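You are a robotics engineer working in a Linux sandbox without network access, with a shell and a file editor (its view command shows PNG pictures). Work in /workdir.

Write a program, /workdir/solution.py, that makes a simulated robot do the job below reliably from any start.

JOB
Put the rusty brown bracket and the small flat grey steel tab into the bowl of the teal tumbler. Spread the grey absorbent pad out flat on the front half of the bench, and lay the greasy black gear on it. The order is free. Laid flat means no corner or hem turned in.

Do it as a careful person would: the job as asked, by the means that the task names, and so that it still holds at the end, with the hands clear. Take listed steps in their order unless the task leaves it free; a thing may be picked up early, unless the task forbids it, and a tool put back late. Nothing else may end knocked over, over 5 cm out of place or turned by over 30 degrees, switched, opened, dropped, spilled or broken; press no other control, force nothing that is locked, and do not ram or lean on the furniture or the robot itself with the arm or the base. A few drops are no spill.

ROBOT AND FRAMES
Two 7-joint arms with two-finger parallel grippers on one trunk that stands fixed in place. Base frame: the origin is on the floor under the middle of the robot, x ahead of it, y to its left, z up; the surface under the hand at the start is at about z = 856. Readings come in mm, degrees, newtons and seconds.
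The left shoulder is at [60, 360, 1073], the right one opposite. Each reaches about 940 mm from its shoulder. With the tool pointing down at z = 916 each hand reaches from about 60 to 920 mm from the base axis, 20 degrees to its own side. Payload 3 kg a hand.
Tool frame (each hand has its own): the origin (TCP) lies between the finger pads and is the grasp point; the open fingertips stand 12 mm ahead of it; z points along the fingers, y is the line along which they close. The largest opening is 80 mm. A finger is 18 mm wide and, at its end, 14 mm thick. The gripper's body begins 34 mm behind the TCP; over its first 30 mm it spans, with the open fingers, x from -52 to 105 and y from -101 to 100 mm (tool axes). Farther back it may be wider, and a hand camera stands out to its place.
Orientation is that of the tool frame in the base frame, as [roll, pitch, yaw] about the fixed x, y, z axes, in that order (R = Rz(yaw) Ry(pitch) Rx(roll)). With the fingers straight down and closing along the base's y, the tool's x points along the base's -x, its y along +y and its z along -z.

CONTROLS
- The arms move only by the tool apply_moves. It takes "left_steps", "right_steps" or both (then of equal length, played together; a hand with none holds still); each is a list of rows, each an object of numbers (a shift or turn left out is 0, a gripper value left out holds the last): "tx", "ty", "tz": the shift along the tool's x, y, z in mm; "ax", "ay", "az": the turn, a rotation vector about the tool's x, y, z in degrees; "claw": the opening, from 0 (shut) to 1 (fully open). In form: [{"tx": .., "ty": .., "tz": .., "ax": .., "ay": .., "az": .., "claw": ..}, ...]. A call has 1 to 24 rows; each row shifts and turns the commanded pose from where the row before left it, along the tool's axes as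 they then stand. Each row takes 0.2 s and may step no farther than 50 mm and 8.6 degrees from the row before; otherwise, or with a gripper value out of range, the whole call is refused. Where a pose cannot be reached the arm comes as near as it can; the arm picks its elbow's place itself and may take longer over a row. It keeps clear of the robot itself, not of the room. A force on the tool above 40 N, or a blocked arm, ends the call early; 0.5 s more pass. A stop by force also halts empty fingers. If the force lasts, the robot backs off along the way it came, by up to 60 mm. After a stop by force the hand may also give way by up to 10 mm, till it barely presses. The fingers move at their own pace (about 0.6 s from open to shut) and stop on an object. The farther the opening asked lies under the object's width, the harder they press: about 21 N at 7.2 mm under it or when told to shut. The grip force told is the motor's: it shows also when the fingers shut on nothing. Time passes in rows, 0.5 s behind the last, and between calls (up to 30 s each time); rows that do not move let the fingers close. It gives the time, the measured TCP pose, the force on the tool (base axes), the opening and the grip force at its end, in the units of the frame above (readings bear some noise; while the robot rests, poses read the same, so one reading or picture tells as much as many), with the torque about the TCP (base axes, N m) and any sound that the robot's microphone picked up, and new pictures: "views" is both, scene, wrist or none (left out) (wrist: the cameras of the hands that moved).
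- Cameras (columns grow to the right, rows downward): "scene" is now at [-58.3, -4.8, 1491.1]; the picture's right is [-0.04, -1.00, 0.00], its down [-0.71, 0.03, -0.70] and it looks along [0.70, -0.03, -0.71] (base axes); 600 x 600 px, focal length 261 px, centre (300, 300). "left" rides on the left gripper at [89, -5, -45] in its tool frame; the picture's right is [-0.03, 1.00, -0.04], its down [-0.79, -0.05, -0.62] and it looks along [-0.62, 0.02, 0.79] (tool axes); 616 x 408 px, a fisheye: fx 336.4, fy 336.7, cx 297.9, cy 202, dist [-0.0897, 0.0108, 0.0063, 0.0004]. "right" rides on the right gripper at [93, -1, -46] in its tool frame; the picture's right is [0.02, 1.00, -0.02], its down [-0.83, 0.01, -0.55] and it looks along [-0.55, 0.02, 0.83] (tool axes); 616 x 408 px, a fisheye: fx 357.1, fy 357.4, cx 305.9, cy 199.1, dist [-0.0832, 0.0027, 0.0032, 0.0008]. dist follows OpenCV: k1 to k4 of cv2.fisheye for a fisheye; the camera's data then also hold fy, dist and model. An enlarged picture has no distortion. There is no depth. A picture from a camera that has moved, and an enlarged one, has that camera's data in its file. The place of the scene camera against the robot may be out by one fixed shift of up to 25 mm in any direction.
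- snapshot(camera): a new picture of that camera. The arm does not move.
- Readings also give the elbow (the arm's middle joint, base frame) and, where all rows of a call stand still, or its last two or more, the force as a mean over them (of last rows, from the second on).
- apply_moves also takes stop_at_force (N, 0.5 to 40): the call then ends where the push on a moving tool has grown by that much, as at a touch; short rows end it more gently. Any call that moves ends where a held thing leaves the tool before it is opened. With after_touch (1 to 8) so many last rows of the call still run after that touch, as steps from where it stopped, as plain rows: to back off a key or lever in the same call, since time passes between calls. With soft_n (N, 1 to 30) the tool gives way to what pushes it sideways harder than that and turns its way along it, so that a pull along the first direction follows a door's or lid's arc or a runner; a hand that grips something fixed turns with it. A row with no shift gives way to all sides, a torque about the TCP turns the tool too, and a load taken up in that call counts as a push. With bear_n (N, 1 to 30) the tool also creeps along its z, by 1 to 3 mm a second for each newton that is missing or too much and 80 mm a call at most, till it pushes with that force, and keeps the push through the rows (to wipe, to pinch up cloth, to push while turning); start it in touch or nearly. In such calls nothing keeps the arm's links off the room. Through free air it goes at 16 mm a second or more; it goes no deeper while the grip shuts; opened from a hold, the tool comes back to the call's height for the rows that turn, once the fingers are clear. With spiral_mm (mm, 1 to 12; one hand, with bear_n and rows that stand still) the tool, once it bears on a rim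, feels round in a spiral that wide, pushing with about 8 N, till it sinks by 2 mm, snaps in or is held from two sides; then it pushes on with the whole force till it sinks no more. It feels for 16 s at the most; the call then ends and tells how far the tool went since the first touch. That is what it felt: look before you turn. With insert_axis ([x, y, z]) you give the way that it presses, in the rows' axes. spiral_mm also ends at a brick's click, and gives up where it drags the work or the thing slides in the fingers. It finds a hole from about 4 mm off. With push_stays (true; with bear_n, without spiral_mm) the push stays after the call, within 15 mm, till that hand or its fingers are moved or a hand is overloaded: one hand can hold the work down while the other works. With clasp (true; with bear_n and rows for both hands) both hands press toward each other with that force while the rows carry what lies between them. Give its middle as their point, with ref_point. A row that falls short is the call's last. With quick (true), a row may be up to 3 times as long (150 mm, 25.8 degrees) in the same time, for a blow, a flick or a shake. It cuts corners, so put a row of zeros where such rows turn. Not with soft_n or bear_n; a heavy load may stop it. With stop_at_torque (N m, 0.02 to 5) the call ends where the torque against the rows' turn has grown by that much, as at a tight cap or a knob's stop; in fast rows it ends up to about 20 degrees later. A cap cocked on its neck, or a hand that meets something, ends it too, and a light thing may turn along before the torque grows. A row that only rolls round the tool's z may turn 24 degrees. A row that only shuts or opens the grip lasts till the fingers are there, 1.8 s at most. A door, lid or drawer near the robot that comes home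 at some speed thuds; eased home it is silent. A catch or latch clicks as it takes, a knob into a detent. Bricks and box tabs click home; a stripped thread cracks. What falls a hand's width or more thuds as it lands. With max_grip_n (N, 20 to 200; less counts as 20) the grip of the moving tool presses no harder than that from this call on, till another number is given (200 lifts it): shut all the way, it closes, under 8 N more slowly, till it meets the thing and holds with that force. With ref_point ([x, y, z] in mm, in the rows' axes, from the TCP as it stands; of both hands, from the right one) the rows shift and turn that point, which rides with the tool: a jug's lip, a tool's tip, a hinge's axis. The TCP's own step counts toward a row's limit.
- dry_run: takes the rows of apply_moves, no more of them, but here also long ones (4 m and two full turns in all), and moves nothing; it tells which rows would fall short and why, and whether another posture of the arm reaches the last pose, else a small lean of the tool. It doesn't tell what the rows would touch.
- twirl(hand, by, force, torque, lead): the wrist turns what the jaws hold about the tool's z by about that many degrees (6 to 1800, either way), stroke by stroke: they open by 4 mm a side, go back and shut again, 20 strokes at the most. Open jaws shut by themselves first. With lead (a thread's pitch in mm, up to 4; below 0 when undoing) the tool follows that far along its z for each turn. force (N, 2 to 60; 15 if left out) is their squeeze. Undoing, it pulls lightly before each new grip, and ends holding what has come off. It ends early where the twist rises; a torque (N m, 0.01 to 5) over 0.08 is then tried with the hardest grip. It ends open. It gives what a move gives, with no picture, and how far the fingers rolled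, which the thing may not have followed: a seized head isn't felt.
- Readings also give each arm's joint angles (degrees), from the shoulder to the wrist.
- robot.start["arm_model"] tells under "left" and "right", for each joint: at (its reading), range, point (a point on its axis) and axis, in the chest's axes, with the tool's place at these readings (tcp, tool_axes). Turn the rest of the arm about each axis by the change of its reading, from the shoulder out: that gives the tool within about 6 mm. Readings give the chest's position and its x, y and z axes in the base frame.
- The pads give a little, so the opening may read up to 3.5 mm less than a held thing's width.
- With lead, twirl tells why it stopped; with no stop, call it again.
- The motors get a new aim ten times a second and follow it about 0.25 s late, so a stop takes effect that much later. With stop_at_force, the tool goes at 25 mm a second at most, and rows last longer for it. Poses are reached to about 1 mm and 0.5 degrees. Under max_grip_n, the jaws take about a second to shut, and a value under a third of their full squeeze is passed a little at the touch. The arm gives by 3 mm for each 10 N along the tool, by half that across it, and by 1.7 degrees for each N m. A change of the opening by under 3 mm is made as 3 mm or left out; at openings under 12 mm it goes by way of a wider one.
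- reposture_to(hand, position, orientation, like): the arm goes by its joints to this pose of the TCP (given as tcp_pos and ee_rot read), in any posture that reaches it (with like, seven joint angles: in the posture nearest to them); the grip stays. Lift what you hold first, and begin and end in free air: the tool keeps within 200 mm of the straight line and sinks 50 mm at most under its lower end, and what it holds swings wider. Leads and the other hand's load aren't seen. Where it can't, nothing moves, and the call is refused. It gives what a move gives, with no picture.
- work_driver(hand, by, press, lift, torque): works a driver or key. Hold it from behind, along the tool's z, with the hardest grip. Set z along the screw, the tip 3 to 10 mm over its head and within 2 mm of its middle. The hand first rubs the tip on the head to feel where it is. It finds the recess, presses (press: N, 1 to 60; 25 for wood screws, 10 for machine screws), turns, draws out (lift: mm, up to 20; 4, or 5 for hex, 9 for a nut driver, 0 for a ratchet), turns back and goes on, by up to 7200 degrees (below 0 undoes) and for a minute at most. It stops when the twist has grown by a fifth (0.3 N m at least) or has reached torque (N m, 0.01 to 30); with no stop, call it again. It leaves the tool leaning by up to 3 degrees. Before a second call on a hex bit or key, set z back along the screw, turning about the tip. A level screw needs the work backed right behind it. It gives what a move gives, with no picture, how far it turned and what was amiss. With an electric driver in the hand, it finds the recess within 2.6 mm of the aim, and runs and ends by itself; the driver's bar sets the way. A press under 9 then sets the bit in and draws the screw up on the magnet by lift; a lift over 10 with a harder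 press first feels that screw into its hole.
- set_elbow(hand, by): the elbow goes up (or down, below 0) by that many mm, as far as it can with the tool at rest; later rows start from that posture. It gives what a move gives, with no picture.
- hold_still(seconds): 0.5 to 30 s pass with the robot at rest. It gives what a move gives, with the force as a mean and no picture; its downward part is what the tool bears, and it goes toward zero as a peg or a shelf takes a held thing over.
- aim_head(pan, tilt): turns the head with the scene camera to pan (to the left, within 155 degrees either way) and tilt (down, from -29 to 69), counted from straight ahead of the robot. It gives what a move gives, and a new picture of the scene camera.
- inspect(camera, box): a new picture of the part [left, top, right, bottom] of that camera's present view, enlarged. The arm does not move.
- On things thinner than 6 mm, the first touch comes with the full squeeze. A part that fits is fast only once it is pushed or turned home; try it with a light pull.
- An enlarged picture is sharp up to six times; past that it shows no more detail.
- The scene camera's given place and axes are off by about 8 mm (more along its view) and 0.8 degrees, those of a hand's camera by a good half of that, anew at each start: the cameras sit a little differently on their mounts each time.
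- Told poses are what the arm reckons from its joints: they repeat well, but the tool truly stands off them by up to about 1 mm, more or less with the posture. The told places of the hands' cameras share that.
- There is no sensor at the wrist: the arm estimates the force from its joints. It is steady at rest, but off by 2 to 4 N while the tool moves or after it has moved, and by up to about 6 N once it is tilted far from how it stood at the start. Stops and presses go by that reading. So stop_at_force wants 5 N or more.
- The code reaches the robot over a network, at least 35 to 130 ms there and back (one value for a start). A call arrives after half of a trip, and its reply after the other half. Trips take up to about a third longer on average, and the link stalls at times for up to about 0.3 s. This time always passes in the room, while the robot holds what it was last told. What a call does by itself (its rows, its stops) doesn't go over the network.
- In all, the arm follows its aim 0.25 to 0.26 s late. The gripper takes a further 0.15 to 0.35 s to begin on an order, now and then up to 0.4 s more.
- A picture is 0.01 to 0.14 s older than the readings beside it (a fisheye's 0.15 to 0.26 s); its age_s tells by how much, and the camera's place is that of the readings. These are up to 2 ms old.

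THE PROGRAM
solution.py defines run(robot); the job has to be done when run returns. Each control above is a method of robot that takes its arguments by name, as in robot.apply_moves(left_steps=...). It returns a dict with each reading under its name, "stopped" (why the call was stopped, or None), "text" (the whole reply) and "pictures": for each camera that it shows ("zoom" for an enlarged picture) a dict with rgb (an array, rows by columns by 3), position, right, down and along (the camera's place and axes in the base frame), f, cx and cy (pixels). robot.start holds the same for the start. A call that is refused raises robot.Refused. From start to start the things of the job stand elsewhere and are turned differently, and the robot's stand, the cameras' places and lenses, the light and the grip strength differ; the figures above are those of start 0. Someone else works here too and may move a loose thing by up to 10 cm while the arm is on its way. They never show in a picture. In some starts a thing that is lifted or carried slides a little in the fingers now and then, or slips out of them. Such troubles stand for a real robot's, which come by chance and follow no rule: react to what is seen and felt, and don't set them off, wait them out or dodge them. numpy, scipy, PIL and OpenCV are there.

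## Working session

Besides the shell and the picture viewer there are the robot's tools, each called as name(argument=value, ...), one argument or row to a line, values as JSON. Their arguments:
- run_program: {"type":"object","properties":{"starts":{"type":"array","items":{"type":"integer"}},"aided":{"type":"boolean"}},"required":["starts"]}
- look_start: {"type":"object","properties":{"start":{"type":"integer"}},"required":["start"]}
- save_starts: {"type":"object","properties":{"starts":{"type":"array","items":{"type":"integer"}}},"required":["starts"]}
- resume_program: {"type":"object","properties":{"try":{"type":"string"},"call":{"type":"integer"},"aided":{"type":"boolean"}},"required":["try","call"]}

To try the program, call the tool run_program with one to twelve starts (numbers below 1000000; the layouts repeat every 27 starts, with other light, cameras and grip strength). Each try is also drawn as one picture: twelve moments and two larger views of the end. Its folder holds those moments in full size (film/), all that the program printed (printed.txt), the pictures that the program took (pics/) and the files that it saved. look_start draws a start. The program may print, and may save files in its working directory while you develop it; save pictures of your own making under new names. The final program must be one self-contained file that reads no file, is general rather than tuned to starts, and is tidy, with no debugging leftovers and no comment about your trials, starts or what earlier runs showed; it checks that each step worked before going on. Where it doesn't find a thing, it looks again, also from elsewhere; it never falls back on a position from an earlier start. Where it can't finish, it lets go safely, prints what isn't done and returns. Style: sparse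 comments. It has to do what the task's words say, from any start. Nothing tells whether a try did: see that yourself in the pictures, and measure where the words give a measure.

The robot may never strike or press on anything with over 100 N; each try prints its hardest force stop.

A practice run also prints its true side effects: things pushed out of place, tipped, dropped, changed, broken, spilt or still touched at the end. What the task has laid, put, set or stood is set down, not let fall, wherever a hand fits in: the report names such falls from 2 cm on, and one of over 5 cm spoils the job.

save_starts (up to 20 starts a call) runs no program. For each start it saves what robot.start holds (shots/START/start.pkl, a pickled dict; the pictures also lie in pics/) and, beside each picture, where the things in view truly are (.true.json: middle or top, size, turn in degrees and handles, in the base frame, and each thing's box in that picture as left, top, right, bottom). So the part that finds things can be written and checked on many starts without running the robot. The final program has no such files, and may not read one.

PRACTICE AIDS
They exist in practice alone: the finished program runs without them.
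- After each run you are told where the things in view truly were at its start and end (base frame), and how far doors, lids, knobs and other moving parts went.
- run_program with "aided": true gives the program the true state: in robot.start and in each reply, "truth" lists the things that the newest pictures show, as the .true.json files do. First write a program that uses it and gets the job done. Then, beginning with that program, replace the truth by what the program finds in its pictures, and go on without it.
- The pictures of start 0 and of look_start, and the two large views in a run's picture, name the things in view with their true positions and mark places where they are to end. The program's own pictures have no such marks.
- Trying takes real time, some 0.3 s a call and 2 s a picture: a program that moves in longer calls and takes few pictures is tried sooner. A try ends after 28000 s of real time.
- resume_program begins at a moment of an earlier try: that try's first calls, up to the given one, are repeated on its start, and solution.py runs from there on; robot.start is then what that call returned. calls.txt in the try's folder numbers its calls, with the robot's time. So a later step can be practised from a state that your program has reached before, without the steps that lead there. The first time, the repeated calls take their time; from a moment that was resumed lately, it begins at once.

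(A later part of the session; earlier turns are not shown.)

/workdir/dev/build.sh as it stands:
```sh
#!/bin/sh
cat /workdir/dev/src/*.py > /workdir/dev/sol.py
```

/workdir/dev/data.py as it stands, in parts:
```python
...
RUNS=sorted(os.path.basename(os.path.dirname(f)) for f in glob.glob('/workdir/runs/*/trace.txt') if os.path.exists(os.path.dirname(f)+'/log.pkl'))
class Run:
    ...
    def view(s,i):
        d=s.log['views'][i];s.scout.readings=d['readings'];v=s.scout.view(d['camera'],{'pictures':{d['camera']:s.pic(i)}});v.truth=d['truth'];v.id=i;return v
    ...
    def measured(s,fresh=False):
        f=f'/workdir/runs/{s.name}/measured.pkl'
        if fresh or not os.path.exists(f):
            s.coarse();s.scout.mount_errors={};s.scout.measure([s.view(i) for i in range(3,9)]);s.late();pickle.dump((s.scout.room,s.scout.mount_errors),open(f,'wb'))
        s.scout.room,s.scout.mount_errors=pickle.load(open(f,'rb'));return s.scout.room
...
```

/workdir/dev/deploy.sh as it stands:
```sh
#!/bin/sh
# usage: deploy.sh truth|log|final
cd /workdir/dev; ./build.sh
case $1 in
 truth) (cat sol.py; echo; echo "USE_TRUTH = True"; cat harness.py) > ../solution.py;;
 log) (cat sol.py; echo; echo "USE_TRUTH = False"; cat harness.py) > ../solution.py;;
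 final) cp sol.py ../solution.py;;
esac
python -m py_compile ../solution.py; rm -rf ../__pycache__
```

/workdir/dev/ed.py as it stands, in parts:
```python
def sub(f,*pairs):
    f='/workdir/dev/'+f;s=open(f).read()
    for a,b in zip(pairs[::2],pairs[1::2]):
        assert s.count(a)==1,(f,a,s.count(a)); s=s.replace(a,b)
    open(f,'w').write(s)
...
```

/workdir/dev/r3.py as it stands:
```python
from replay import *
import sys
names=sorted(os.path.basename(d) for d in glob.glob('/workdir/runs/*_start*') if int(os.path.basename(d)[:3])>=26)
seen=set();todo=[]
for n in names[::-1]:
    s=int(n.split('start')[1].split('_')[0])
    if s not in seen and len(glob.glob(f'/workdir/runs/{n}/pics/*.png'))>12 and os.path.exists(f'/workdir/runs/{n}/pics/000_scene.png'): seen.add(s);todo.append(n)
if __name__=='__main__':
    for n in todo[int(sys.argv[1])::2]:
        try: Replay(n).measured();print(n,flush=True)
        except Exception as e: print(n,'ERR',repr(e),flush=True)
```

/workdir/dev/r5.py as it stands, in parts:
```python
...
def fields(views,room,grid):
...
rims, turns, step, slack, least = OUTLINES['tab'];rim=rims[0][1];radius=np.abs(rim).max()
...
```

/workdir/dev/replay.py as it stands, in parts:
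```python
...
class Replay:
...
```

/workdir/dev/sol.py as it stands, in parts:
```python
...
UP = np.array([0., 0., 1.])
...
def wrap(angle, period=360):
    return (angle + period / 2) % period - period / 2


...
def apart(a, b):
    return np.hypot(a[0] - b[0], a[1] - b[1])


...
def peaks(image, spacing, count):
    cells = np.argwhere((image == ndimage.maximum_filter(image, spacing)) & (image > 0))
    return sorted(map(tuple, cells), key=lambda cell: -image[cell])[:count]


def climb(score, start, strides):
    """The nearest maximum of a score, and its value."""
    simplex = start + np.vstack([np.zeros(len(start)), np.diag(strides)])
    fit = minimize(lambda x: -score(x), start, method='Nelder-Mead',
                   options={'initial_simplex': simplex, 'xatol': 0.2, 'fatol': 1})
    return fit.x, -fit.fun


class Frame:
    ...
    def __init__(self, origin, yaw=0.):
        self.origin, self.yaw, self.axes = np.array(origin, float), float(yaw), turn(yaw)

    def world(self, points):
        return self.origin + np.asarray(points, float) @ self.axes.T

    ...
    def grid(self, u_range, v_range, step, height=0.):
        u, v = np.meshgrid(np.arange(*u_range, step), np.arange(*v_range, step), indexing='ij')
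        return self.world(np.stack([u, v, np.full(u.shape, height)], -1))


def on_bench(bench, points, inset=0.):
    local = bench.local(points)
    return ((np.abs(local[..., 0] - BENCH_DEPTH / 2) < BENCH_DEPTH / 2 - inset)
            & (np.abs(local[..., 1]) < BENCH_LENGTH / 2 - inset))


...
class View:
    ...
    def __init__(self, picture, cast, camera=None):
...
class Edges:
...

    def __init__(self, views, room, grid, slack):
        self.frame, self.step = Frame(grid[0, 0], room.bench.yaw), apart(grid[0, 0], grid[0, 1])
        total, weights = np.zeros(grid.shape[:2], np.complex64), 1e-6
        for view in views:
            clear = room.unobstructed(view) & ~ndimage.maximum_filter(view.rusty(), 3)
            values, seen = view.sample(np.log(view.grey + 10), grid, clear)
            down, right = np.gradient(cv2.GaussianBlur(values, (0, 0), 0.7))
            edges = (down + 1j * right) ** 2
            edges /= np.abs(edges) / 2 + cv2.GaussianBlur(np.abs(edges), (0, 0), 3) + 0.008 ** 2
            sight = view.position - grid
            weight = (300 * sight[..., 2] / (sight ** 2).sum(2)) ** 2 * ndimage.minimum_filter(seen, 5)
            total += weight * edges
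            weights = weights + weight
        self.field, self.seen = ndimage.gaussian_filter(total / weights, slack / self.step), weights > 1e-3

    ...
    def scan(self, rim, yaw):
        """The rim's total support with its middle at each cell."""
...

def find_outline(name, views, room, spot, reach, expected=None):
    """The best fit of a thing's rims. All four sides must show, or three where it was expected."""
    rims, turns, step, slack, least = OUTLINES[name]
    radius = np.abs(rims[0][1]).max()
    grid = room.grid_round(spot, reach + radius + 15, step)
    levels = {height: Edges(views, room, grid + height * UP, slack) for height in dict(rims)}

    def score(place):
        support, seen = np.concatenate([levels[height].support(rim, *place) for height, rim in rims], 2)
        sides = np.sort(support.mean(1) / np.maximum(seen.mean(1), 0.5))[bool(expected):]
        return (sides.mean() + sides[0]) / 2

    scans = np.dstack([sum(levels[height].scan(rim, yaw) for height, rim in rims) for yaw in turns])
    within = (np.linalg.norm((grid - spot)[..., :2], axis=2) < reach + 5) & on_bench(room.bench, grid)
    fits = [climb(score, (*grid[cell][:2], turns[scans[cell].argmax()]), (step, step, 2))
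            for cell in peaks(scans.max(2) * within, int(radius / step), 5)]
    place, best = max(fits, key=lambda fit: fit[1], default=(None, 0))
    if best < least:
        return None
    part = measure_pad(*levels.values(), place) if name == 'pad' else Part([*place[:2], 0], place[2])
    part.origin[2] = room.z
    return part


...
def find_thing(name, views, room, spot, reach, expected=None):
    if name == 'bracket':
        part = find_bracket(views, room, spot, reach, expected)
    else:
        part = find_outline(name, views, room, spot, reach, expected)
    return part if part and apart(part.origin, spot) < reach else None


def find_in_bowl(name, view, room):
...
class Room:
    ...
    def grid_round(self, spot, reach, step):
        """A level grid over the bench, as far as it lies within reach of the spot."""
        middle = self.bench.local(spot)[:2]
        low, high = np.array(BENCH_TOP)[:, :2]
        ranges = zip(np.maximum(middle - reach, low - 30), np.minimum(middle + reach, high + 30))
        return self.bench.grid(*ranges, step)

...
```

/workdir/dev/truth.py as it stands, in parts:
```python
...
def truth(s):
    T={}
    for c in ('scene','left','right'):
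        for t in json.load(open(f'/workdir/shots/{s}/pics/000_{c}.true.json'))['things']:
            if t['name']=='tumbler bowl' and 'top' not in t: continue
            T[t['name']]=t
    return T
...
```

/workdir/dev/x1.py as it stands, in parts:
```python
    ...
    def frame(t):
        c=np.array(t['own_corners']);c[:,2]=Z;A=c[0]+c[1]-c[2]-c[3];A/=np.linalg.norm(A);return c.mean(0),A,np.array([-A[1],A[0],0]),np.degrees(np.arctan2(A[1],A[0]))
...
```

```bash
cd /workdir/dev && cat ed.py; cat > r7.py <<'EOF'
from data import *
import sys,sol
from r5 import fields,rim,turns,step,radius
np.set_printoptions(precision=2)
def best(L,grid,room,spot,reach,exp):
    def score(place):
        support, seen = L.support(rim, *place)
        s = np.sort(support.mean(1) / np.maximum(seen.mean(1), 0.5))[exp:];return (s.mean() + s[0]) / 2
    scans = np.dstack([L.scan(rim, yaw) for yaw in turns])
    within = (np.linalg.norm((grid - spot)[..., :2], axis=2) < reach + 5) & on_bench(room.bench, grid)
    return max([climb(score, (*grid[c][:2], turns[scans[c].argmax()]), (step, step, 2)) for c in peaks(scans.max(2)*within, int(radius / step), 5)],key=lambda f:f[1],default=(np.zeros(3),0))
res=[]
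for n in RUNS[int(sys.argv[1])::2]:
    try: R=Run(n);room=R.measured()
    except Exception as e: print(n,'skip',e);continue
    for N in R.notes:
        if N['name']!='tab' or N['reach']>1000: continue
        V=[R.view(i) for i in N['views']];grid=room.grid_round(N['spot'],N['reach']+radius+15,step)
        t=next((v.truth['burred tab'] for v in V if 'burred tab' in v.truth),None)
        F=fields(V,room,grid+3*UP);B={k:best(F[k],grid,room,N['spot'],N['reach'],bool(N['expected'])) for k in('plain','m1','m2')}
        res.append((n,N,t,B))
pickle.dump(res,open(f'r7_{sys.argv[1]}.pkl','wb'))
EOF
export PYTHONDONTWRITEBYTECODE=1 OMP_NUM_THREADS=1; (timeout 560 python r7.py 0 > r7a.txt 2>&1 &  timeout 560 python r7.py 1 > r7b.txt 2>&1; wait); cat r7?.txt; cat > r8.py <<'EOF'
from data import *
np.set_printoptions(precision=2)
res=pickle.load(open('r7_0.pkl','rb'))+pickle.load(open('r7_1.pkl','rb'))
for n,N,t,B in sorted(res,key=lambda r:(r[1]['reach'],r[3]['plain'][1])):
    ref=np.r_[t['centre'][:2],t['yaw']] if t else B['plain'][0]
    e=lambda k:np.r_[B[k][0][:2]-ref[:2],wrap(B[k][0][2]-ref[2],180)].round(1)
    print(n,N['views'],N['reach'],bool(N['found']),np.array([B[k][1] for k in B]),'T' if t else '-',e('plain'),e('m1'),e('m2'))
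EOF
python r8.py | cut -c1-150
```

```text
def sub(f,*pairs):
    f='/workdir/dev/'+f;s=open(f).read()
    for a,b in zip(pairs[::2],pairs[1::2]):
        assert s.count(a)==1,(f,a,s.count(a)); s=s.replace(a,b)
    open(f,'w').write(s)
def cut(f,a,b,new):
    f='/workdir/dev/'+f;s=open(f).read();i=s.index(a);j=s.index(b,i) if b else len(s)
    open(f,'w').write(s[:i]+new+s[j:])
010_start8 [15] 14 False [0.29 0.34 0.37] T [-422.5   71.   -41.9] [-425.3   69.7  -62.8] [-425.3   69.3  -64.4]
010_start13 [17] 14 False [0.37 0.32 0.44] T [-367.6   33.2    4.9] [-374.2   42.4   -3.7] [-377.9   46.7   -2.9]
019_start11 [11] 14 True [0.62 0.35 0.34] T [-1.8 -1.9 -0.7] [  6.7  12.5 -86.3] [  6.5  12.4 -85.5]
025_start8 [10] 14 True [0.84 0.93 0.93] T [-0.3  0.4  0.1] [-0.2  0.1  0.7] [-0.2  0.2  0.9]
019_start1 [11] 14 True [0.87 0.74 0.67] T [-0.9  0.  -1.6] [-0.7  0.   1.2] [-0.7  0.1  1.2]
033_start2 [32] 14 True [0.91 1.01 0.99] - [0. 0. 0.] [ 1.5 -1.7 -1.2] [ 1.6 -1.6 -0.7]
044_start10 [23] 14 True [0.91 1.   1.01] - [0. 0. 0.] [0.1 0.2 1. ] [-0.   0.3  1.2]
045_start3020 [11] 14 True [0.92 0.86 0.89] - [0. 0. 0.] [ 1.6  0.1 -0.1] [-0.   0.2 -0.5]
021_start16 [20] 14 True [0.92 0.92 0.88] T [ 0.6 -0.4  0.2] [ 0.4 -0.3 -0.7] [ 0.5 -0.3 -0.6]
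019_start10 [18] 14 True [0.92 0.97 0.98] T [ 2.1 -1.4 -0.4] [0.2 0.6 0.1] [ 1.8 -1.2 -0.6]
019_start10 [15] 14 True [0.94 1.06 1.04] T [ 2.  -0.9 -0.4] [ 1.9 -0.6  0.2] [ 1.7 -0.6 -0.7]
044_start3020 [11] 14 True [0.94 0.95 0.92] - [0. 0. 0.] [-0.1  0.1  0.1] [ 0. -0. -1.]
019_start8 [14] 14 True [0.94 1.02 0.99] T [-0.4 -0.8 -0.1] [-0.4 -1.4  0. ] [-0.5 -1.3  0.1]
033_start2022 [14] 14 True [0.95 1.03 1.  ] - [0. 0. 0.] [ 3.3  1.  -0.4] [ 3.2  1.  -0.5]
044_start16 [14] 14 True [0.97 0.96 0.95] - [0. 0. 0.] [ 4.1 -2.5 -1.8] [ 4.1 -2.5 -1.9]
033_start2 [14] 14 True [0.97 1.01 0.99] - [0. 0. 0.] [-0.3  0.2  0.2] [-0.4  0.2  0.2]
033_start2 [17] 14 True [0.97 1.   0.95] - [0. 0. 0.] [ 2.3 -0.7 -0.7] [ 2.4 -0.7 -0.8]
033_start2016 [14] 14 True [0.97 1.05 1.03] - [0. 0. 0.] [ 1.8 -1.2 -0.5] [ 1.9 -1.2 -0.6]
044_start3 [11] 14 True [0.97 1.   0.97] - [0. 0. 0.] [-1.1 -0.1  0.2] [-1.  -0.1  0. ]
033_start2028 [11] 14 True [0.97 0.95 0.96] - [0. 0. 0.] [-0.   0.  -0.1] [-1.2  0.1  1.2]
021_start10 [14] 14 True [0.98 1.04 1.02] T [ 0.8 -0.   0.4] [ 3.2 -2.1  0.6] [ 2.9 -2.1 -0.1]
019_start8 [17] 14 True [0.98 1.   0.98] T [-0.3 -0.8 -0.9] [-0.4 -0.7 -0.8] [-0.3 -0.8 -0.8]
044_start3 [17] 14 True [1.   1.04 1.04] - [0. 0. 0.] [0.  0.1 0.5] [ 0.1 -0.2  0.6]
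033_start1021 [14] 14 True [1.   1.05 1.03] - [0. 0. 0.] [-0.   0.1  0. ] [-0.  -0.   0.1]
033_start13 [11] 14 True [1.   0.98 0.98] - [0. 0. 0.] [ 0.1 -0.1  0.6] [0.1 0.  0.6]
019_start12 [20] 14 True [1.   1.04 1.03] T [ 0.3 -0.2  0.4] [1.1 0.2 0.2] [1.1 0.2 0.2]
044_start2 [35] 14 True [1.   0.99 0.94] - [0. 0. 0.] [-0.1 -0.2 -0.8] [-0.2 -0.2 -0.8]
033_start2025 [11] 14 True [1.   1.01 0.99] - [0. 0. 0.] [-0.5  0.4  1.9] [-0.5  0.4  2. ]
044_start13 [14] 14 True [1.01 1.02 0.98] - [0. 0. 0.] [ 0.1 -0.2 -0.5] [ 0.1 -0.2 -0.3]
044_start24 [14] 14 True [1.01 0.9  0.89] - [0. 0. 0.] [2.1 0.7 0.6] [2.  0.6 0.6]
044_start10 [17] 14 True [1.01 0.98 0.94] - [0. 0. 0.] [ 0.2 -0.  -0.9] [ 0.2  0.  -0.9]
033_start2016 [11] 14 True [1.01 0.99 0.96] - [0. 0. 0.] [ 2.1 -1.1 -0.2] [ 2.1 -1.1 -0.4]
044_start24 [11] 14 True [1.01 1.04 1.02] - [0. 0. 0.] [-0.2  0.1  0.3] [-0.1 -0.   0.5]
019_start5 [11] 14 True [1.01 0.89 0.84] T [ 0.3 -0.3  0.3] [ 0.3 -0.2 -0.5] [ 0.2 -0.3 -0.3]
033_start3 [11] 14 True [1.01 1.01 0.98] - [0. 0. 0.] [-1.2 -0.1  0.4] [-1.   0.1  0.9]
021_start8 [11] 14 True [1.02 1.02 1.02] T [ 0.1 -1.3 -0.4] [ 0.2 -1.2  0. ] [ 0.2 -1.2  0.1]
033_start2022 [11] 14 True [1.02 1.03 1.02] - [0. 0. 0.] [-0.1 -0.1  0.5] [-0.1 -0.   0.6]
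045_start24 [11] 14 True [1.02 1.02 1.  ] - [0. 0. 0.] [-0.2 -0.1  0.5] [-0.2 -0.1  0.3]
044_start4 [14] 14 True [1.02 1.   0.98] - [0. 0. 0.] [-0.  -0.1  0.5] [ 0.  -0.2 -0.2]
011_start24 [17] 14 True [1.02 1.   0.96] T [-0.4  0.9 -0. ] [ 2.2  1.6 -0.6] [ 2.2  1.2 -0.6]
011_start19 [11] 14 True [1.03 1.02 1.  ] T [-0.9 -0.1  0.3] [-1.  -0.  -0.4] [-0.8 -0.1 -0.4]
019_start6 [11] 14 True [1.03 0.97 0.95] T [-1.2 -0.4  0.4] [-1.3 -0.3 -0.2] [-1.2 -0.4 -0.6]
033_start10 [11] 14 True [1.03 1.06 1.03] - [0. 0. 0.] [ 2.4 -2.2 -0.2] [ 2.5 -2.1 -0.3]
019_start10 [21] 14 True [1.03 1.01 0.97] T [-0.1  0.4 -1.5] [-0.1  0.5 -1.2] [-0.1  0.5 -1.2]
044_start13 [17] 14 True [1.03 1.02 0.98] - [0. 0. 0.] [-0.2 -0.1  0.1] [-0.3  0.1 -0.6]
021_start10 [11] 14 True [1.03 1.06 1.04] T [ 0.4  0.5 -0.4] [ 2.5 -1.5  0.1] [ 2.2 -1.5 -0.5]
033_start8 [23] 14 True [1.03 0.98 1.01] - [0. 0. 0.] [ 1.6 -2.5  0. ] [ 1.4 -2.4  0.3]
033_start19 [11] 14 True [1.03 1.04 1.02] - [0. 0. 0.] [-0.   0.1 -0. ] [-0.1  0.2 -0.4]
033_start2 [26] 14 True [1.04 1.01 0.99] - [0. 0. 0.] [ 1.9 -0.9 -0.6] [ 1.9 -1.1 -1.6]
011_start13 [33] 14 True [1.04 1.04 1.01] T [-0.4  0.1 -1.2] [-0.3  0.  -0.7] [-0.5  0.  -0.5]
021_start20 [11] 14 True [1.04 0.93 0.89] T [-0.1  0.2 -0.7] [ 2.4  0.8 -0.3] [ 2.4  0.7 -0.4]
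021_start19 [14] 14 True [1.04 1.02 1.  ] T [-0.3  0.1  0.6] [-0.4  0.2  0.2] [-0.5  0.4  0.2]
033_start13 [17] 14 True [1.04 1.   0.96] - [0. 0. 0.] [0.  0.  0.7] [0.  0.1 0.8]
011_start13 [30] 14 True [1.04 0.98 0.95] - [0. 0. 0.] [-0.   0.1 -0.4] [-0.2  0.1 -0.3]
044_start3020 [14] 14 True [1.04 1.08 1.05] - [0. 0. 0.] [-0.  -0.1 -0.3] [ 0.1 -0.  -0.4]
010_start8 [11] 14 True [1.04 1.03 1.  ] T [-0.3 -1.5 -0.5] [-0.3 -1.4 -0.1] [-0.4 -1.4 -0.1]
019_start13 [16] 14 True [1.04 1.03 0.98] T [-1.  -1.   0.8] [-1.  -1.   0.5] [-1.1 -1.   0.6]
021_start18 [16] 14 True [1.04 1.03 1.03] T [0.5 0.7 0.7] [ 2.7 -0.1  0.3] [ 2.4 -0.2 -1.1]
033_start2 [23] 14 True [1.04 1.02 1.01] - [0. 0. 0.] [ 1.8 -1.2 -0.7] [ 1.6 -1.1 -1.5]
010_start19 [14] 14 True [1.04 1.03 1.01] T [-0.9  0.2 -0.1] [-0.8  0.1 -0.1] [-0.8  0.2 -0.2]
019_start8 [11] 14 True [1.04 1.05 1.02] T [-0.2 -1.7 -0.3] [-0.3 -1.7  0.1] [-0.3 -1.6  0.5]
022_start10 [20] 14 True [1.04 0.97 0.95] T [0.3 0.9 0.1] [ 2.4 -0.6  2. ] [ 2.5 -0.7  2. ]
044_start18 [14] 14 True [1.05 1.04 0.99] - [0. 0. 0.] [ 0.   0.1 -0.5] [ 0.   0.1 -0.3]
011_start13 [25] 14 True [1.05 1.04 0.99] T [-0.4 -1.  -0.1] [-0.3 -1.2  1.1] [-0.3 -1.2  1.3]
033_start13 [14] 14 True [1.05 1.03 0.98] - [0. 0. 0.] [-0.  -0.1  0.3] [-0.1 -0.1  0.8]
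044_start23 [20] 14 True [1.05 1.06 1.03] - [0. 0. 0.] [-0.1 -0.   0. ] [-0.2 -0.1  0.3]
033_start19 [17] 14 True [1.05 1.02 1.  ] - [0. 0. 0.] [ 0.  -0.1 -0.1] [ 0.2 -0.2  0.5]
008_start23 [13] 14 True [1.05 1.08 1.05] T [ 0.9  0.1 -0.9] [0.8 0.2 0.1] [0.9 0.1 0.2]
033_start19 [23] 14 True [1.05 1.06 1.03] - [0. 0. 0.] [ 0.  -0.2  0.5] [ 0.  -0.1  0.5]
044_start18 [17] 14 True [1.05 1.06 1.03] - [0. 0. 0.] [ 2.  -0.9 -1.2] [ 2.  -1.  -1.2]
033_start2 [29] 14 True [1.05 1.06 1.03] - [0. 0. 0.] [ 0.1 -0.2 -0.2] [ 0.3 -0.1 -0.3]
010_start13 [13] 14 True [1.05 1.03 1.  ] T [-1.2 -0.9  0.2] [-1.  -0.9  0.3] [-1.1 -0.9  0.2]
033_start19 [14] 14 True [1.05 1.04 1.01] - [0. 0. 0.] [-0.  -0.  -0.6] [-0.   0.   0.1]
033_start19 [20] 14 True [1.05 1.03 1.01] - [0. 0. 0.] [ 0.  -0.1  0. ] [ 0.  -0.  -0.4]
021_start21 [14] 14 True [1.06 0.94 0.9 ] T [ 0.7 -0.4 -0.7] [ 0.5 -1.1 -1.5] [ 0.4 -1.  -1.7]
045_start3020 [17] 14 True [1.06 1.06 1.03] - [0. 0. 0.] [-0.1 -0.1  1.7] [-0.1 -0.1  1.8]
011_start19 [14] 14 True [1.06 1.03 1.  ] T [-1.1  0.4  0.4] [-0.8  0.3  1.1] [-0.9  0.2  1.3]
033_start2 [20] 14 True [1.06 0.99 1.02] - [0. 0. 0.] [ 2.4 -1.5 -1. ] [ 0.  -0.1 -0.9]
021_start21 [11] 14 True [1.06 0.98 0.94] T [-0.1 -0.3 -0.2] [ 0.1 -0.  -1. ] [-0.  -0.9  0.9]
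044_start10 [20] 14 True [1.06 1.06 1.03] - [0. 0. 0.] [ 0.1  0.  -0. ] [ 0.1 -0.   0.2]
021_start2 [14] 14 True [1.06 1.03 1.  ] T [ 0.6 -2.   0.4] [ 0.7 -2.   0.2] [ 0.6 -2.   0.5]
021_start17 [11] 14 True [1.06 1.03 1.  ] T [-0.5 -0.8  0.6] [-0.6 -0.8  0.9] [-0.6 -0.8  0.9]
011_start2 [17] 14 True [1.07 1.02 0.96] - [0. 0. 0.] [0.  0.1 0.2] [0.1 0.2 0.2]
021_start0 [11] 14 True [1.07 1.02 1.03] T [ 1.4 -0.9 -0.2] [ 1.7 -0.6  0.6] [ 1.3 -0.9 -0.3]
044_start0 [11] 14 True [1.07 1.05 1.03] - [0. 0. 0.] [-0.1  0.   0.2] [-0.1  0.1  0.3]
044_start23 [23] 14 True [1.07 1.03 1.01] - [0. 0. 0.] [-0.1 -0.1 -0.3] [-0.2 -0.   1.2]
010_start0 [11] 14 True [1.07 1.01 1.04] T [ 1.5 -0.7  0.2] [ 0.4 -0.   1.9] [ 1.3 -0.6  0.1]
011_start3 [16] 14 True [1.07 1.01 0.98] T [ 0.   0.1 -0. ] [-0.   0.1  0.1] [-0.1  0.1  0.1]
045_start3020 [14] 14 True [1.07 1.07 1.04] - [0. 0. 0.] [-0.1 -0.1 -0. ] [-0.3 -0.   0.5]
044_start2 [32] 14 True [1.07 1.05 1.02] - [0. 0. 0.] [-0.1  0.  -0.1] [-0.2 -0.1  0.3]
044_start23 [26] 14 True [1.07 1.04 1.01] - [0. 0. 0.] [-0.1  0.   0.4] [-0.1  0.1  0.3]
021_start3 [19] 14 True [1.07 1.04 1.02] T [ 0.4  0.7 -1. ] [ 0.5  0.6 -0.9] [ 0.6  0.6 -1.2]
045_start24 [14] 14 True [1.08 1.02 0.98] - [0. 0. 0.] [0.1 0.  0.5] [ 0.2  0.1 -0.2]
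025_start8 [16] 14 True [1.08 1.07 1.04] T [-0.2 -1.  -0.5] [-0.2 -1.1 -0.2] [-0.2 -1.1 -0.5]
021_start2 [17] 14 True [1.08 1.04 1.  ] T [ 0.9 -1.3  0.5] [ 0.9 -1.2  0.5] [ 0.9 -1.2  0.2]
019_start4 [13] 14 True [1.08 0.99 0.93] T [ 1.1 -0.2 -0.6] [ 1.1 -0.1 -0.8] [ 1.1 -0.1 -0.9]
021_start3 [16] 14 True [1.08 1.08 1.06] T [-0.3  0.3 -0.9] [-0.2  0.3 -0.8] [-0.2  0.3 -0.8]
011_start19 [17] 14 True [1.08 1.11 1.09] T [-1.1  0.7  0. ] [-1.4  0.4 -0.9] [-1.3  0.5 -0.7]
019_start4 [16] 14 True [1.08 0.99 0.95] T [ 0.9 -0.1 -0.6] [ 0.8 -0.2 -0.8] [ 0.9 -0.2 -1. ]
044_start13 [20] 14 True [1.08 1.07 1.04] - [0. 0. 0.] [-0.1 -0.2 -0.8] [-0.1 -0.2 -0.8]
011_start2 [14] 14 True [1.09 1.05 1.02] T [ 0.4 -2.  -0.1] [ 0.3 -2.  -0. ] [ 0.4 -2.   0.2]
008_start3 [21] 14 True [1.09 1.04 1.02] T [ 0.6 -0.  -0.5] [ 0.6  0.  -0.4] [ 0.5 -0.  -0.7]
008_start7 [16] 14 True [1.09 0.99 0.99] T [-1.2 -0.2  0.3] [ 1.3 -1.1 -0.2] [ 1.2 -1.   0.2]
025_start8 [13] 14 True [1.09 1.05 1.02] T [-0.3 -0.2  0.6] [-0.3 -0.3  1. ] [-0.3 -0.3  1.1]
033_start2028 [14] 14 True [1.09 1.07 1.04] - [0. 0. 0.] [ 0.1 -0.1 -0.3] [-0.  -0.1 -0. ]
044_start23 [32] 14 True [1.09 1.06 1.02] - [0. 0. 0.] [0.  0.1 0.3] [-0.  -0.   0.2]
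044_start23 [29] 14 True [1.09 1.06 1.03] - [0. 0. 0.] [0.  0.  0.3] [-0.1 -0.   0.4]
011_start3 [21] 14 True [1.09 1.07 1.04] T [-0.4  0.8 -0.4] [-0.3  0.8 -0.1] [-0.4  0.8 -0. ]
033_start2 [11] 14 True [1.09 1.06 1.02] - [0. 0. 0.] [-0.1 -0.1  0.2] [-0.  -0.   0.6]
019_start14 [11] 14 True [1.09 1.05 1.04] T [ 0.7 -0.8  0.5] [ 1.6 -2.  -0.2] [ 1.5 -1.9  0.2]
011_start2 [11] 14 True [1.09 1.06 1.03] T [ 0.9 -1.3  0.6] [ 0.8 -1.3  0.4] [ 0.8 -1.4  0.6]
021_start15 [11] 14 True [1.1  1.02 1.  ] T [-0.2  0.1 -0.5] [0.1 0.2 0.6] [0.  0.2 0.2]
033_start2005 [17] 14 True [1.1  1.03 1.03] - [0. 0. 0.] [ 2.5 -0.8  0.3] [ 2.4 -0.8  0.3]
033_start3 [14] 14 True [1.1  1.03 1.01] - [0. 0. 0.] [ 0.   0.  -0.1] [-0. -0. -0.]
021_start16 [15] 14 True [1.1  1.02 1.03] T [-0.8  1.  -0. ] [ 1.5 -0.4 -0.8] [-0.5  0.9 -0.8]
044_start7 [14] 14 True [1.1  1.07 1.04] - [0. 0. 0.] [ 0.2 -0.1 -0.1] [ 0.2 -0.1  0.1]
019_start7 [11] 14 True [1.1  1.02 1.01] T [-0.2 -0.2 -0. ] [ 2.1 -0.9 -0.2] [ 2.  -0.9 -0.4]
019_start9 [11] 14 True [1.1  1.09 1.07] T [-1.3  0.1 -0.6] [-1.4  0.1  0.2] [-1.4  0.1  0.1]
044_start4 [17] 14 True [1.1  1.02 0.97] - [0. 0. 0.] [-0.1 -0.  -0.5] [-0.1 -0.1 -1. ]
008_start3 [24] 14 True [1.11 1.08 1.06] T [-0.  -0.1  0.1] [0.1 0.1 0.7] [0.1 0.2 1. ]
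044_start16 [17] 14 True [1.11 1.08 1.05] - [0. 0. 0.] [ 0.1  0.  -0.6] [ 0.1 -0.  -0.8]
044_start3 [14] 14 True [1.11 1.08 1.05] - [0. 0. 0.] [ 0.  -0.  -0.1] [-0.1  0.   0.1]
008_start3 [28] 14 True [1.12 1.08 1.07] T [ 0.2  0.6 -0.4] [0.1 0.5 0.6] [0.1 0.5 0.9]
044_start3 [20] 14 True [1.12 1.1  1.08] - [0. 0. 0.] [0.  0.  0.3] [-0.   0.1  0.7]
008_start23 [10] 110 False [0. 0. 0.] T [283.  -92.9 -34. ] [275.2 -98.9 -40. ] [ 237.6 -136.5  -46. ]
008_start7 [17] 110 True [0 0 0] T [-738. -449.  -49.] [-738. -449.  -49.] [-738. -449.  -49.]
008_start3 [25] 110 False [0. 0. 0.] T [211.1 115.8  86. ] [109.7   8.1  26. ] [109.6   9.3 -16. ]
008_start3 [29] 110 True [0. 0. 0.] T [-52.9  25.8   5. ] [-54.4  29.3  -1. ] [-54.2  26.9  -1. ]
008_start23 [14] 110 True [0.05 0.06 0.06] T [  4.4 109.3 -13.5] [  4.9 111.1 -15.4] [  4.5 105.4 -15.7]
010_start13 [18, 19] 180 False [0.18 0.25 0.27] T [-400.4  195.3  -42. ] [-381.6   60.2  -18.8] [-341.4   71.9   85. ]
011_start24 [19, 20] 180 False [0.24 0.23 0.23] T [ -77.2 -221.2  -46.5] [ -77.  -219.7  -45.9] [ -77.  -219.8  -45.9]
010_start19 [16, 17] 180 False [0.26 0.31 0.26] T [ -66.8 -156.7   24.4] [-314.  -207.4   16. ] [ -67.2 -157.1   25.9]
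010_start8 [16, 17] 180 False [0.27 0.34 0.34] T [-339.4  137.7  -10.4] [-356.9   42.    45.8] [-356.8   41.9   45.7]
011_start19 [18, 19] 180 False [0.28 0.28 0.28] T [ -91.8 -136.1  -53.6] [-32.5 156.4  34.2] [-32.5 156.4  34.2]
010_start0 [13, 14] 180 False [0.28 0.32 0.35] T [-263.7  -99.7  -70.8] [-263.4  -98.7  -69. ] [-263.2  -98.4  -69.5]
010_start8 [13, 14] 180 True [0.32 0.3  0.32] T [-418.   54.  -42.] [-393.5   39.5    6.5] [-393.6   39.4    7.4]
010_start13 [15, 16] 180 True [0.34 0.36 0.36] T [-373.8   45.6    3.3] [-376.4   53.4  -17.9] [-376.6   53.4  -18.6]
044_start3 [12, 13] 180 True [0.46 0.79 0.8 ] - [0. 0. 0.] [-1.8 -0.1  0.1] [-1.8  0.   0.4]
019_start8 [15, 16] 180 True [0.5  0.65 0.58] T [ 0.5 -2.  -0.1] [ 0.4 -1.5 -0.2] [ 0.4 -1.4  0.6]
044_start3020 [12, 13] 180 True [0.52 0.59 0.55] - [0. 0. 0.] [-0.8  0.  -1.3] [-0.8 -0.1 -1.7]
044_start23 [30, 31] 180 True [0.57 0.78 0.79] - [0. 0. 0.] [ 0.8 -0.2  0.8] [ 0.8 -0.3  1.4]
044_start23 [24, 25] 180 True [0.57 0.78 0.72] - [0. 0. 0.] [-0.8  0.3  0.2] [-0.7  0.3 -0.6]
033_start19 [12, 13] 180 True [0.59 0.66 0.63] - [0. 0. 0.] [0.2 0.1 0.4] [0.3 0.1 0.8]
021_start3 [14, 15] 180 True [0.59 0.79 0.79] T [-2.8  0.3 -0.6] [-2.   0.1 -0.5] [-1.8  0.1 -0.5]
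011_start3 [19, 20] 180 True [0.6  0.77 0.8 ] T [-2.5  0.6  0.4] [-1.8  0.6  0.3] [-1.8  0.6  0. ]
033_start2 [12, 13] 180 True [0.6  0.64 0.64] - [0. 0. 0.] [-0.  -0.1 -0.4] [-0.1 -0.2 -0.3]
044_start2 [33, 34] 180 True [0.61 0.69 0.68] - [0. 0. 0.] [-0.2  0.1  0.8] [-0.2  0.   1.3]
011_start19 [12, 13] 180 True [0.61 0.76 0.74] T [-0.1 -0.5  1.3] [-0.2 -0.1  0.4] [ 0.1 -0.1  1. ]
045_start3020 [15, 16] 180 True [0.62 0.65 0.57] - [0. 0. 0.] [-0.4 -0.  -0.6] [-0.4 -0.  -0.6]
019_start8 [18, 19] 180 True [0.62 0.86 0.87] T [-0.3 -0.3  2.6] [-0.3 -0.3  2.6] [-0.3 -0.3  2.4]
011_start8 [31, 32] 180 True [0.63 0.78 0.75] T [ 0.4 -2.4 -0.4] [ 0.  -2.2 -0.8] [ 0.  -2.1  0.1]
044_start23 [27, 28] 180 True [0.64 0.85 0.86] - [0. 0. 0.] [ 0.2 -0.1  0.7] [ 0.3 -0.1  0.9]
044_start3 [15, 16] 180 True [0.65 0.82 0.79] - [0. 0. 0.] [ 0.3 -0.4  1.1] [ 0.3 -0.4  1.2]
033_start2028 [12, 13] 180 True [0.65 0.78 0.78] - [0. 0. 0.] [ 0.5 -0.  -0.2] [ 0.5 -0.1  0.1]
021_start16 [18, 19] 180 True [0.65 0.77 0.77] T [ 0.5  0.3 -0.1] [ 0.3  0.3 -0.1] [ 0.3  0.3 -0.3]
021_start16 [16, 17] 180 True [0.66 0.74 0.74] T [ 0.8 -0.6 -0.6] [ 0.6 -0.5 -0.7] [ 0.5 -0.6 -1. ]
033_start19 [18, 19] 180 True [0.66 0.71 0.67] - [0. 0. 0.] [-0.1 -0.4  0.1] [-0.1 -0.3  0.4]
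044_start23 [21, 22] 180 True [0.66 0.87 0.89] - [0. 0. 0.] [ 0.4  0.1 -0.2] [ 0.4  0.  -0.4]
019_start8 [35, 36] 180 True [0.67 0.8  0.8 ] T [-1.5  0.3  2.2] [-1.3  0.1  3.1] [-1.3 -0.1  3.2]
011_start13 [26, 27] 180 True [0.67 0.55 0.46] - [0. 0. 0.] [-0.2 -0.  -0.2] [-0.2 -0.  -0.1]
044_start3 [18, 19] 180 True [0.69 0.83 0.83] - [0. 0. 0.] [ 0.2 -0.2  0.2] [ 0.2 -0.2  0.6]
011_start24 [15, 16] 180 True [0.69 0.76 0.74] T [0.7 1.2 0.2] [0.4 1.1 0.5] [0.3 1.  0.8]
044_start16 [15, 16] 180 True [0.69 0.77 0.77] - [0. 0. 0.] [-0.1  0.  -0.2] [-0.2  0.  -0.6]
045_start24 [12, 13] 180 True [0.7  0.85 0.84] - [0. 0. 0.] [-0.4 -0.2  0.4] [-0.5 -0.1  1.4]
033_start13 [12, 13] 180 True [0.71 0.85 0.84] - [0. 0. 0.] [-0.   0.4 -0.4] [-0.   0.4 -0.3]
023_start8 [25, 26] 180 True [0.71 0.8  0.81] T [-1.7  0.2  1.7] [-1.5 -0.   1.6] [-1.4 -0.2  1.6]
024_start8 [19, 20] 180 True [0.72 0.77 0.77] T [-1.5  0.2  1.5] [-1.3 -0.   1.9] [-1.3 -0.1  1.8]
044_start13 [18, 19] 180 True [0.72 0.92 0.92] - [0. 0. 0.] [ 0.3  0.1 -0.4] [ 0.3  0.2 -0.2]
021_start16 [11, 12] 180 True [0.73 0.84 0.81] T [ 0.7 -1.  -0.2] [ 0.4 -0.8 -0.9] [ 0.3 -0.9 -1.4]
033_start19 [15, 16] 180 True [0.74 0.71 0.65] - [0. 0. 0.] [-0.2 -0.1  0.5] [-0.3 -0.1  0.3]
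011_start3 [14, 15] 180 True [0.74 0.86 0.86] T [-2.2  0.3 -0.9] [-1.7  0.4 -0.1] [-1.7  0.4  0. ]
033_start19 [21, 22] 180 True [0.75 0.76 0.7 ] - [0. 0. 0.] [-0.1 -0.2 -0.3] [-0.2 -0.1 -0.5]
011_start3 [17, 18] 180 True [0.75 0.87 0.84] T [-2.3  0.4 -1.3] [-1.9  0.2 -0.8] [-2.   0.2 -0.4]
011_start13 [23, 24] 180 True [0.76 0.88 0.87] T [-0.2 -2.3 -0.8] [-0.3 -2.  -0.5] [-0.2 -1.9 -0.1]
044_start10 [21, 22] 180 True [0.76 0.83 0.83] - [0. 0. 0.] [-0.1  0.4  0.3] [-0.2  0.5  0.8]
019_start8 [12, 13] 180 True [0.76 0.75 0.7 ] T [ 0.4 -0.2  0.3] [ 0.4 -0.5  1.3] [ 0.3 -0.6  1.3]
033_start3 [12, 13] 180 True [0.77 0.91 0.91] - [0. 0. 0.] [ 0.7 -0.   0.1] [ 0.8 -0.1  0.7]
010_start13 [11, 12] 180 True [0.77 0.88 0.88] T [-0.7 -1.1  1.3] [-0.7 -0.7  0.5] [-0.8 -0.7  0.9]
021_start2 [15, 16] 180 True [0.78 0.89 0.87] T [ 0.6 -0.1  1.6] [ 0.5 -0.1  0.9] [ 0.5 -0.2  0.2]
011_start19 [15, 16] 180 True [0.78 0.82 0.8 ] T [-0.5  0.6  1.2] [-0.7  0.6  0.6] [-0.8  0.7  0.2]
008_start23 [11, 12] 180 True [0.78 0.9  0.84] T [ 0.5 -0.3  0.8] [ 0.1 -0.5 -1.3] [ 0.1 -0.5 -1.5]
033_start13 [15, 16] 180 True [0.78 0.86 0.85] - [0. 0. 0.] [-0.1 -0.2 -0.4] [ 0.1 -0.2 -0.5]
019_start10 [19, 20] 180 True [0.79 0.84 0.82] T [-0.  -0.1 -0.2] [-0.  -0.2  0. ] [-0.1  0.1  0. ]
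008_start3 [19, 20] 180 True [0.79 0.91 0.91] T [-1.6  0.  -0.8] [-1.  -0.  -0.8] [-0.9  0.  -0.4]
021_start3 [17, 18] 180 True [0.79 0.88 0.87] T [-1.6  0.9 -0.9] [-1.3  0.8 -1.1] [-1.2  0.8 -0.9]
008_start3 [26, 27] 180 True [0.79 0.91 0.92] T [-1.7  0.2 -1. ] [-1.4  0.3 -0.6] [-1.3  0.3 -0.5]
011_start2 [12, 13] 180 True [0.8  0.85 0.84] T [ 0.8 -0.5 -0.3] [ 0.6 -0.4  0.6] [ 0.5 -0.5  1.1]
044_start13 [15, 16] 180 True [0.8  0.92 0.93] - [0. 0. 0.] [-0.1  0.4 -0. ] [-0.1  0.5 -0.1]
045_start3020 [12, 13] 180 True [0.8  0.83 0.8 ] - [0. 0. 0.] [-0.1 -0.1 -0.2] [-0.  -0.1 -0.3]
033_start2 [15, 16] 180 True [0.8  0.83 0.81] - [0. 0. 0.] [-0.3 -0.1 -0.4] [-0.3 -0.1 -0.8]
021_start16 [13, 14] 180 True [0.83 0.86 0.85] T [ 0.4 -0.2  0.3] [ 0.2 -0.1  0. ] [ 0.2  0.  -0.3]
019_start13 [14, 15] 180 True [0.83 0.92 0.9 ] T [-0.8 -1.7  0.1] [-0.8 -1.2  0.3] [-0.8 -1.1  0.3]
021_start18 [14, 15] 180 True [0.84 0.88 0.87] T [ 1.4 -0.1 -0. ] [ 1.2 -0.1 -0.9] [ 1.2  0.  -1.5]
025_start8 [14, 15] 180 True [0.84 0.94 0.93] T [-0.1 -0.5  0.9] [ 0.1 -0.8  1.6] [ 0.1 -0.7  1.2]
033_start2 [30, 31] 180 True [0.85 0.89 0.87] - [0. 0. 0.] [-0.1  0.2 -0.1] [-0.2  0.2  0.2]
044_start24 [12, 13] 180 True [0.85 0.89 0.84] - [0. 0. 0.] [-0.6  0.   0.8] [-0.6  0.   1.1]
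033_start2 [18, 19] 180 True [0.86 0.89 0.86] - [0. 0. 0.] [-0.2  0.1 -0.1] [-0.3 -0.  -1.3]
033_start2 [27, 28] 180 True [0.86 0.95 0.94] - [0. 0. 0.] [ 0.  -0.  -0.4] [-0.2 -0.1 -1.1]
044_start10 [18, 19] 180 True [0.86 0.93 0.93] - [0. 0. 0.] [-0.   0.  -0.2] [-0.1  0.1 -0.1]
033_start2022 [12, 13] 180 True [0.86 0.88 0.85] - [0. 0. 0.] [-0.3  0.   0.7] [-0.4 -0.1  0.5]
011_start13 [28, 29] 180 True [0.86 0.82 0.76] - [0. 0. 0.] [ 0.  -0.  -0.6] [ 0.   0.1 -1. ]
008_start3 [22, 23] 180 True [0.86 0.93 0.91] T [-1.9  0.  -0. ] [-1.7  0.1 -0.4] [-1.6 -0.  -0.5]
025_start8 [11, 12] 180 True [0.88 0.93 0.91] T [-0.4  0.4  2.1] [-0.1  0.2  2.8] [-0.1  0.3  2.8]
033_start2 [24, 25] 180 True [0.89 0.95 0.93] - [0. 0. 0.] [-0.2  0.2  0. ] [-0.3  0.3 -0.4]
044_start4 [15, 16] 180 True [0.89 0.97 0.95] - [0. 0. 0.] [-0.1  0.1  0.3] [-0.1  0.2  0.1]
033_start2016 [12, 13] 180 True [0.89 0.93 0.9 ] - [0. 0. 0.] [-0.2  0.  -1. ] [-0.2  0.1 -1. ]
033_start2 [21, 22] 180 True [0.9  0.96 0.92] - [0. 0. 0.] [-0.3  0.1 -0.9] [-0.4  0.3  0.4]
019_start4 [14, 15] 180 True [0.91 0.97 0.93] T [-0.   0.  -0.1] [-0.2  0.1 -0.5] [-0.1  0.  -0.5]
021_start10 [12, 13] 180 True [0.92 0.95 0.93] T [ 1.9 -0.7  0.2] [ 1.6 -0.4 -0.5] [ 1.5 -0.3 -0.5]
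044_start18 [15, 16] 180 True [0.92 0.97 0.94] - [0. 0. 0.] [-0.3  0.1 -0.4] [-0.3  0.1 -0.6]
019_start10 [16, 17] 180 True [0.93 0.96 0.94] T [ 0.6 -0.4 -0.2] [ 0.5 -0.1 -1. ] [ 0.4 -0.  -1.1]
021_start21 [12, 13] 180 True [0.95 0.98 0.95] T [ 0.   0.5 -0.4] [ 0.1  0.5 -0.7] [-0.   0.6 -0.8]
019_start4 [11, 12] 180 True [0.96 0.97 0.94] T [ 0.6  0.4 -0.2] [ 0.5  0.3 -0.3] [ 0.5  0.3 -0.1]
011_start13 [31, 32] 180 True [0.97 0.9  0.85] T [-0.1 -0.2  0.2] [-0.2 -0.3  0.3] [-0.1 -0.2  0. ]
011_start2 [15, 16] 180 True [1.05 0.99 0.95] - [0. 0. 0.] [ 0.1 -0.   0.2] [0.1 0.  0.2]
010_start19 [19, 20, 21] 450 True [0.21 0.3  0.3 ] T [ -70.4 -138.    45.9] [-370.4 -168.8   -0.4] [-370.4 -168.6   -0.1]
010_start8 [19, 20, 21] 450 True [0.26 0.3  0.31] T [ -69.2 -279.8   47. ] [-326.1 -216.8   83.7] [-326.1 -216.8   84.2]
010_start13 [21, 22, 23] 450 True [0.36 0.27 0.29] T [-281.6 -372.3  -53.8] [-337.4 -169.4   84.6] [-337.  -169.2   84.5]
011_start24 [12, 13, 14] 450 True [0.48 0.57 0.59] T [-0.1  0.5 -0.6] [-0.5  0.6  0.2] [-0.5  0.5 -0.1]
```

```bash
cd /workdir/dev && python - <<'EOF'
from ed import *
sub('src/40_parts.py',
"    def __init__(self, views, room, grid, slack):","    def __init__(self, views, room, grid, slack, matt=False):",
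"            down, right = np.gradient(cv2.GaussianBlur(values, (0, 0), 0.7))\n",
"            if matt:\n                values = cv2.medianBlur(cv2.medianBlur(values, 5), 5)\n            down, right = np.gradient(cv2.GaussianBlur(values, (0, 0), 0.7))\n",
"def find_outline(name, views, room, spot, reach, expected=None):","def find_outline(name, views, room, spot, reach, expected=None, matt=False):",
"grid + height * UP, slack) for height","grid + height * UP, slack, matt) for height",
"        part = find_outline(name, views, room, spot, reach, expected)\n",
"        part = find_outline(name, views, room, spot, reach, expected)\n    if name == 'tab' and not (part or expected):  # glints on its burr can break up its outline\n        part = find_outline(name, views, room, spot, reach, matt=True)\n")
EOF
./build.sh; cat > r9.py <<'EOF'
from r3 import *
from truth import truth
import sol
N={'tab': 'burred tab', 'bracket': 'rusty bracket', 'gear': 'greasy gear', 'pad': 'absorbent pad'}
def true(n,room,k):
    s=int(n.split('start')[1].split('_')[0])%27;o,R=lib.frame(s);return room.bench.world((np.array(truth(s)[N[k]]['centre'])-o)@R+[160,0,0])
LOG=[];_c=sol.climb
def cl(*a):
    r=_c(*a);LOG.append(r);return r
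sol.climb=cl
for n in todo[int(sys.argv[1])::2]:
    R=Replay(n);room=R.measured();V=[R.view(i) for i in range(3,9)];row=[]
    for k in('gear','pad','bracket'):
        LOG.clear();t=true(n,room,k);p=sol.find_thing(k,V,room,room.bench.world([300,0,0]),1100);C=[c for c in LOG if len(c[0])==3]
        row+=[max([c[1] for c in C if apart(c[0],t)<30],default=0),max([c[1] for c in C if apart(c[0],t)>=30],default=0)]
    print(n,*[f'{x:.3f}' for x in row],flush=True)
EOF
export PYTHONDONTWRITEBYTECODE=1 OMP_NUM_THREADS=1; (timeout 3000 python r9.py 0 > r9a.txt 2>&1 &  timeout 3000 python r9.py 1 > r9b.txt 2>&1; wait); python - <<'EOF'
import numpy as np
L=[l.split() for f in 'ab' for l in open(f'r9{f}.txt')];A=np.array([l[1:] for l in L],float)
for i,k in enumerate(('gear','pad','bracket')):
    o=np.argsort(A[:,2*i])[:5];print(k,len(A),'true',[(L[j][0],A[j,2*i]) for j in o],np.median(A[:,2*i]),'false',np.sort(A[:,2*i+1])[::-1][:5])
EOF
```

```text
gear 130 true [('033_start2005', np.float64(0.181)), ('049_start4024', np.float64(0.183)), ('036_start3025', np.float64(0.208)), ('046_start4003', np.float64(0.214)), ('044_start7', np.float64(0.22))] 0.326 false [0.121 0.116 0.11  0.107 0.103]
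pad 130 true [('044_start7', np.float64(0.511)), ('046_start4003', np.float64(0.514)), ('049_start5002', np.float64(0.526)), ('034_start3006', np.float64(0.526)), ('035_start3021', np.float64(0.528))] 0.565 false [0.245 0.241 0.24  0.239 0.234]
bracket 130 true [('051_start5024', np.float64(0.777)), ('036_start3026', np.float64(0.78)), ('044_start2', np.float64(0.813)), ('048_start4025', np.float64(0.816)), ('027_start2007', np.float64(0.835))] 0.92 false [0.659 0.634 0.625 0.615 0.611]
```

```bash
cd /workdir/dev && ./deploy.sh log && diff good_049.py sol.py; export PYTHONDONTWRITEBYTECODE=1 OMP_NUM_THREADS=1; timeout 400 python fake.py 0 7 24 2>&1 | tail -8
```

```text
425c425
<     def __init__(self, views, room, grid, slack):
---
>     def __init__(self, views, room, grid, slack, matt=False):
430a431,432
>             if matt:
>                 values = cv2.medianBlur(cv2.medianBlur(values, 5), 5)
462c464
< def find_outline(name, views, room, spot, reach, expected=None):
---
> def find_outline(name, views, room, spot, reach, expected=None, matt=False):
467c469
<     levels = {height: Edges(views, room, grid + height * UP, slack) for height in dict(rims)}
---
>     levels = {height: Edges(views, room, grid + height * UP, slack, matt) for height in dict(rims)}
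537a540,541
>     if name == 'tab' and not (part or expected):  # glints on its burr can break up its outline
>         part = find_outline(name, views, room, spot, reach, matt=True)
0 The job is done.
    cpu 4 sim 174 calls 71 pics 19 q3 34 gap 11 edge/h 0.76 high 310 r[-49  0] r[ 1 20] r[ 51 -15] l[-49  0] l[ 1 20] l[ 51 -15] l:bracket4/0 > 16[-48. -24.] l:tab29/0 > 16[-49.  57.] slide r:gear32/0 > 0
7 The job is done.
    cpu 9 sim 182 calls 73 pics 19 q3 19 gap 8 edge/h 0.74 high 310 r[-50 15] r[-0 20] r[25 15] l[-50  0] l[-25 20] l[ -0 -15] l:bracket50/22 > 16[-77. -13.] l:tab29/0 > 21[-30.  69.] ^ slide r:gear32/22 > 22
24 The job is done.
    cpu 7 sim 199 calls 81 pics 22 q3 23 gap 7 edge/h 0.72 high 310 r[-51 -0] r[-1 20] r[ 49 -15] l[-51  0] l[-1 20] l[ 49 -15] l:bracket4/0 > 26[-34.  58.] slide l:tab29/0 > 31[-70. -27.] slide r:gear32/0 > 0
```

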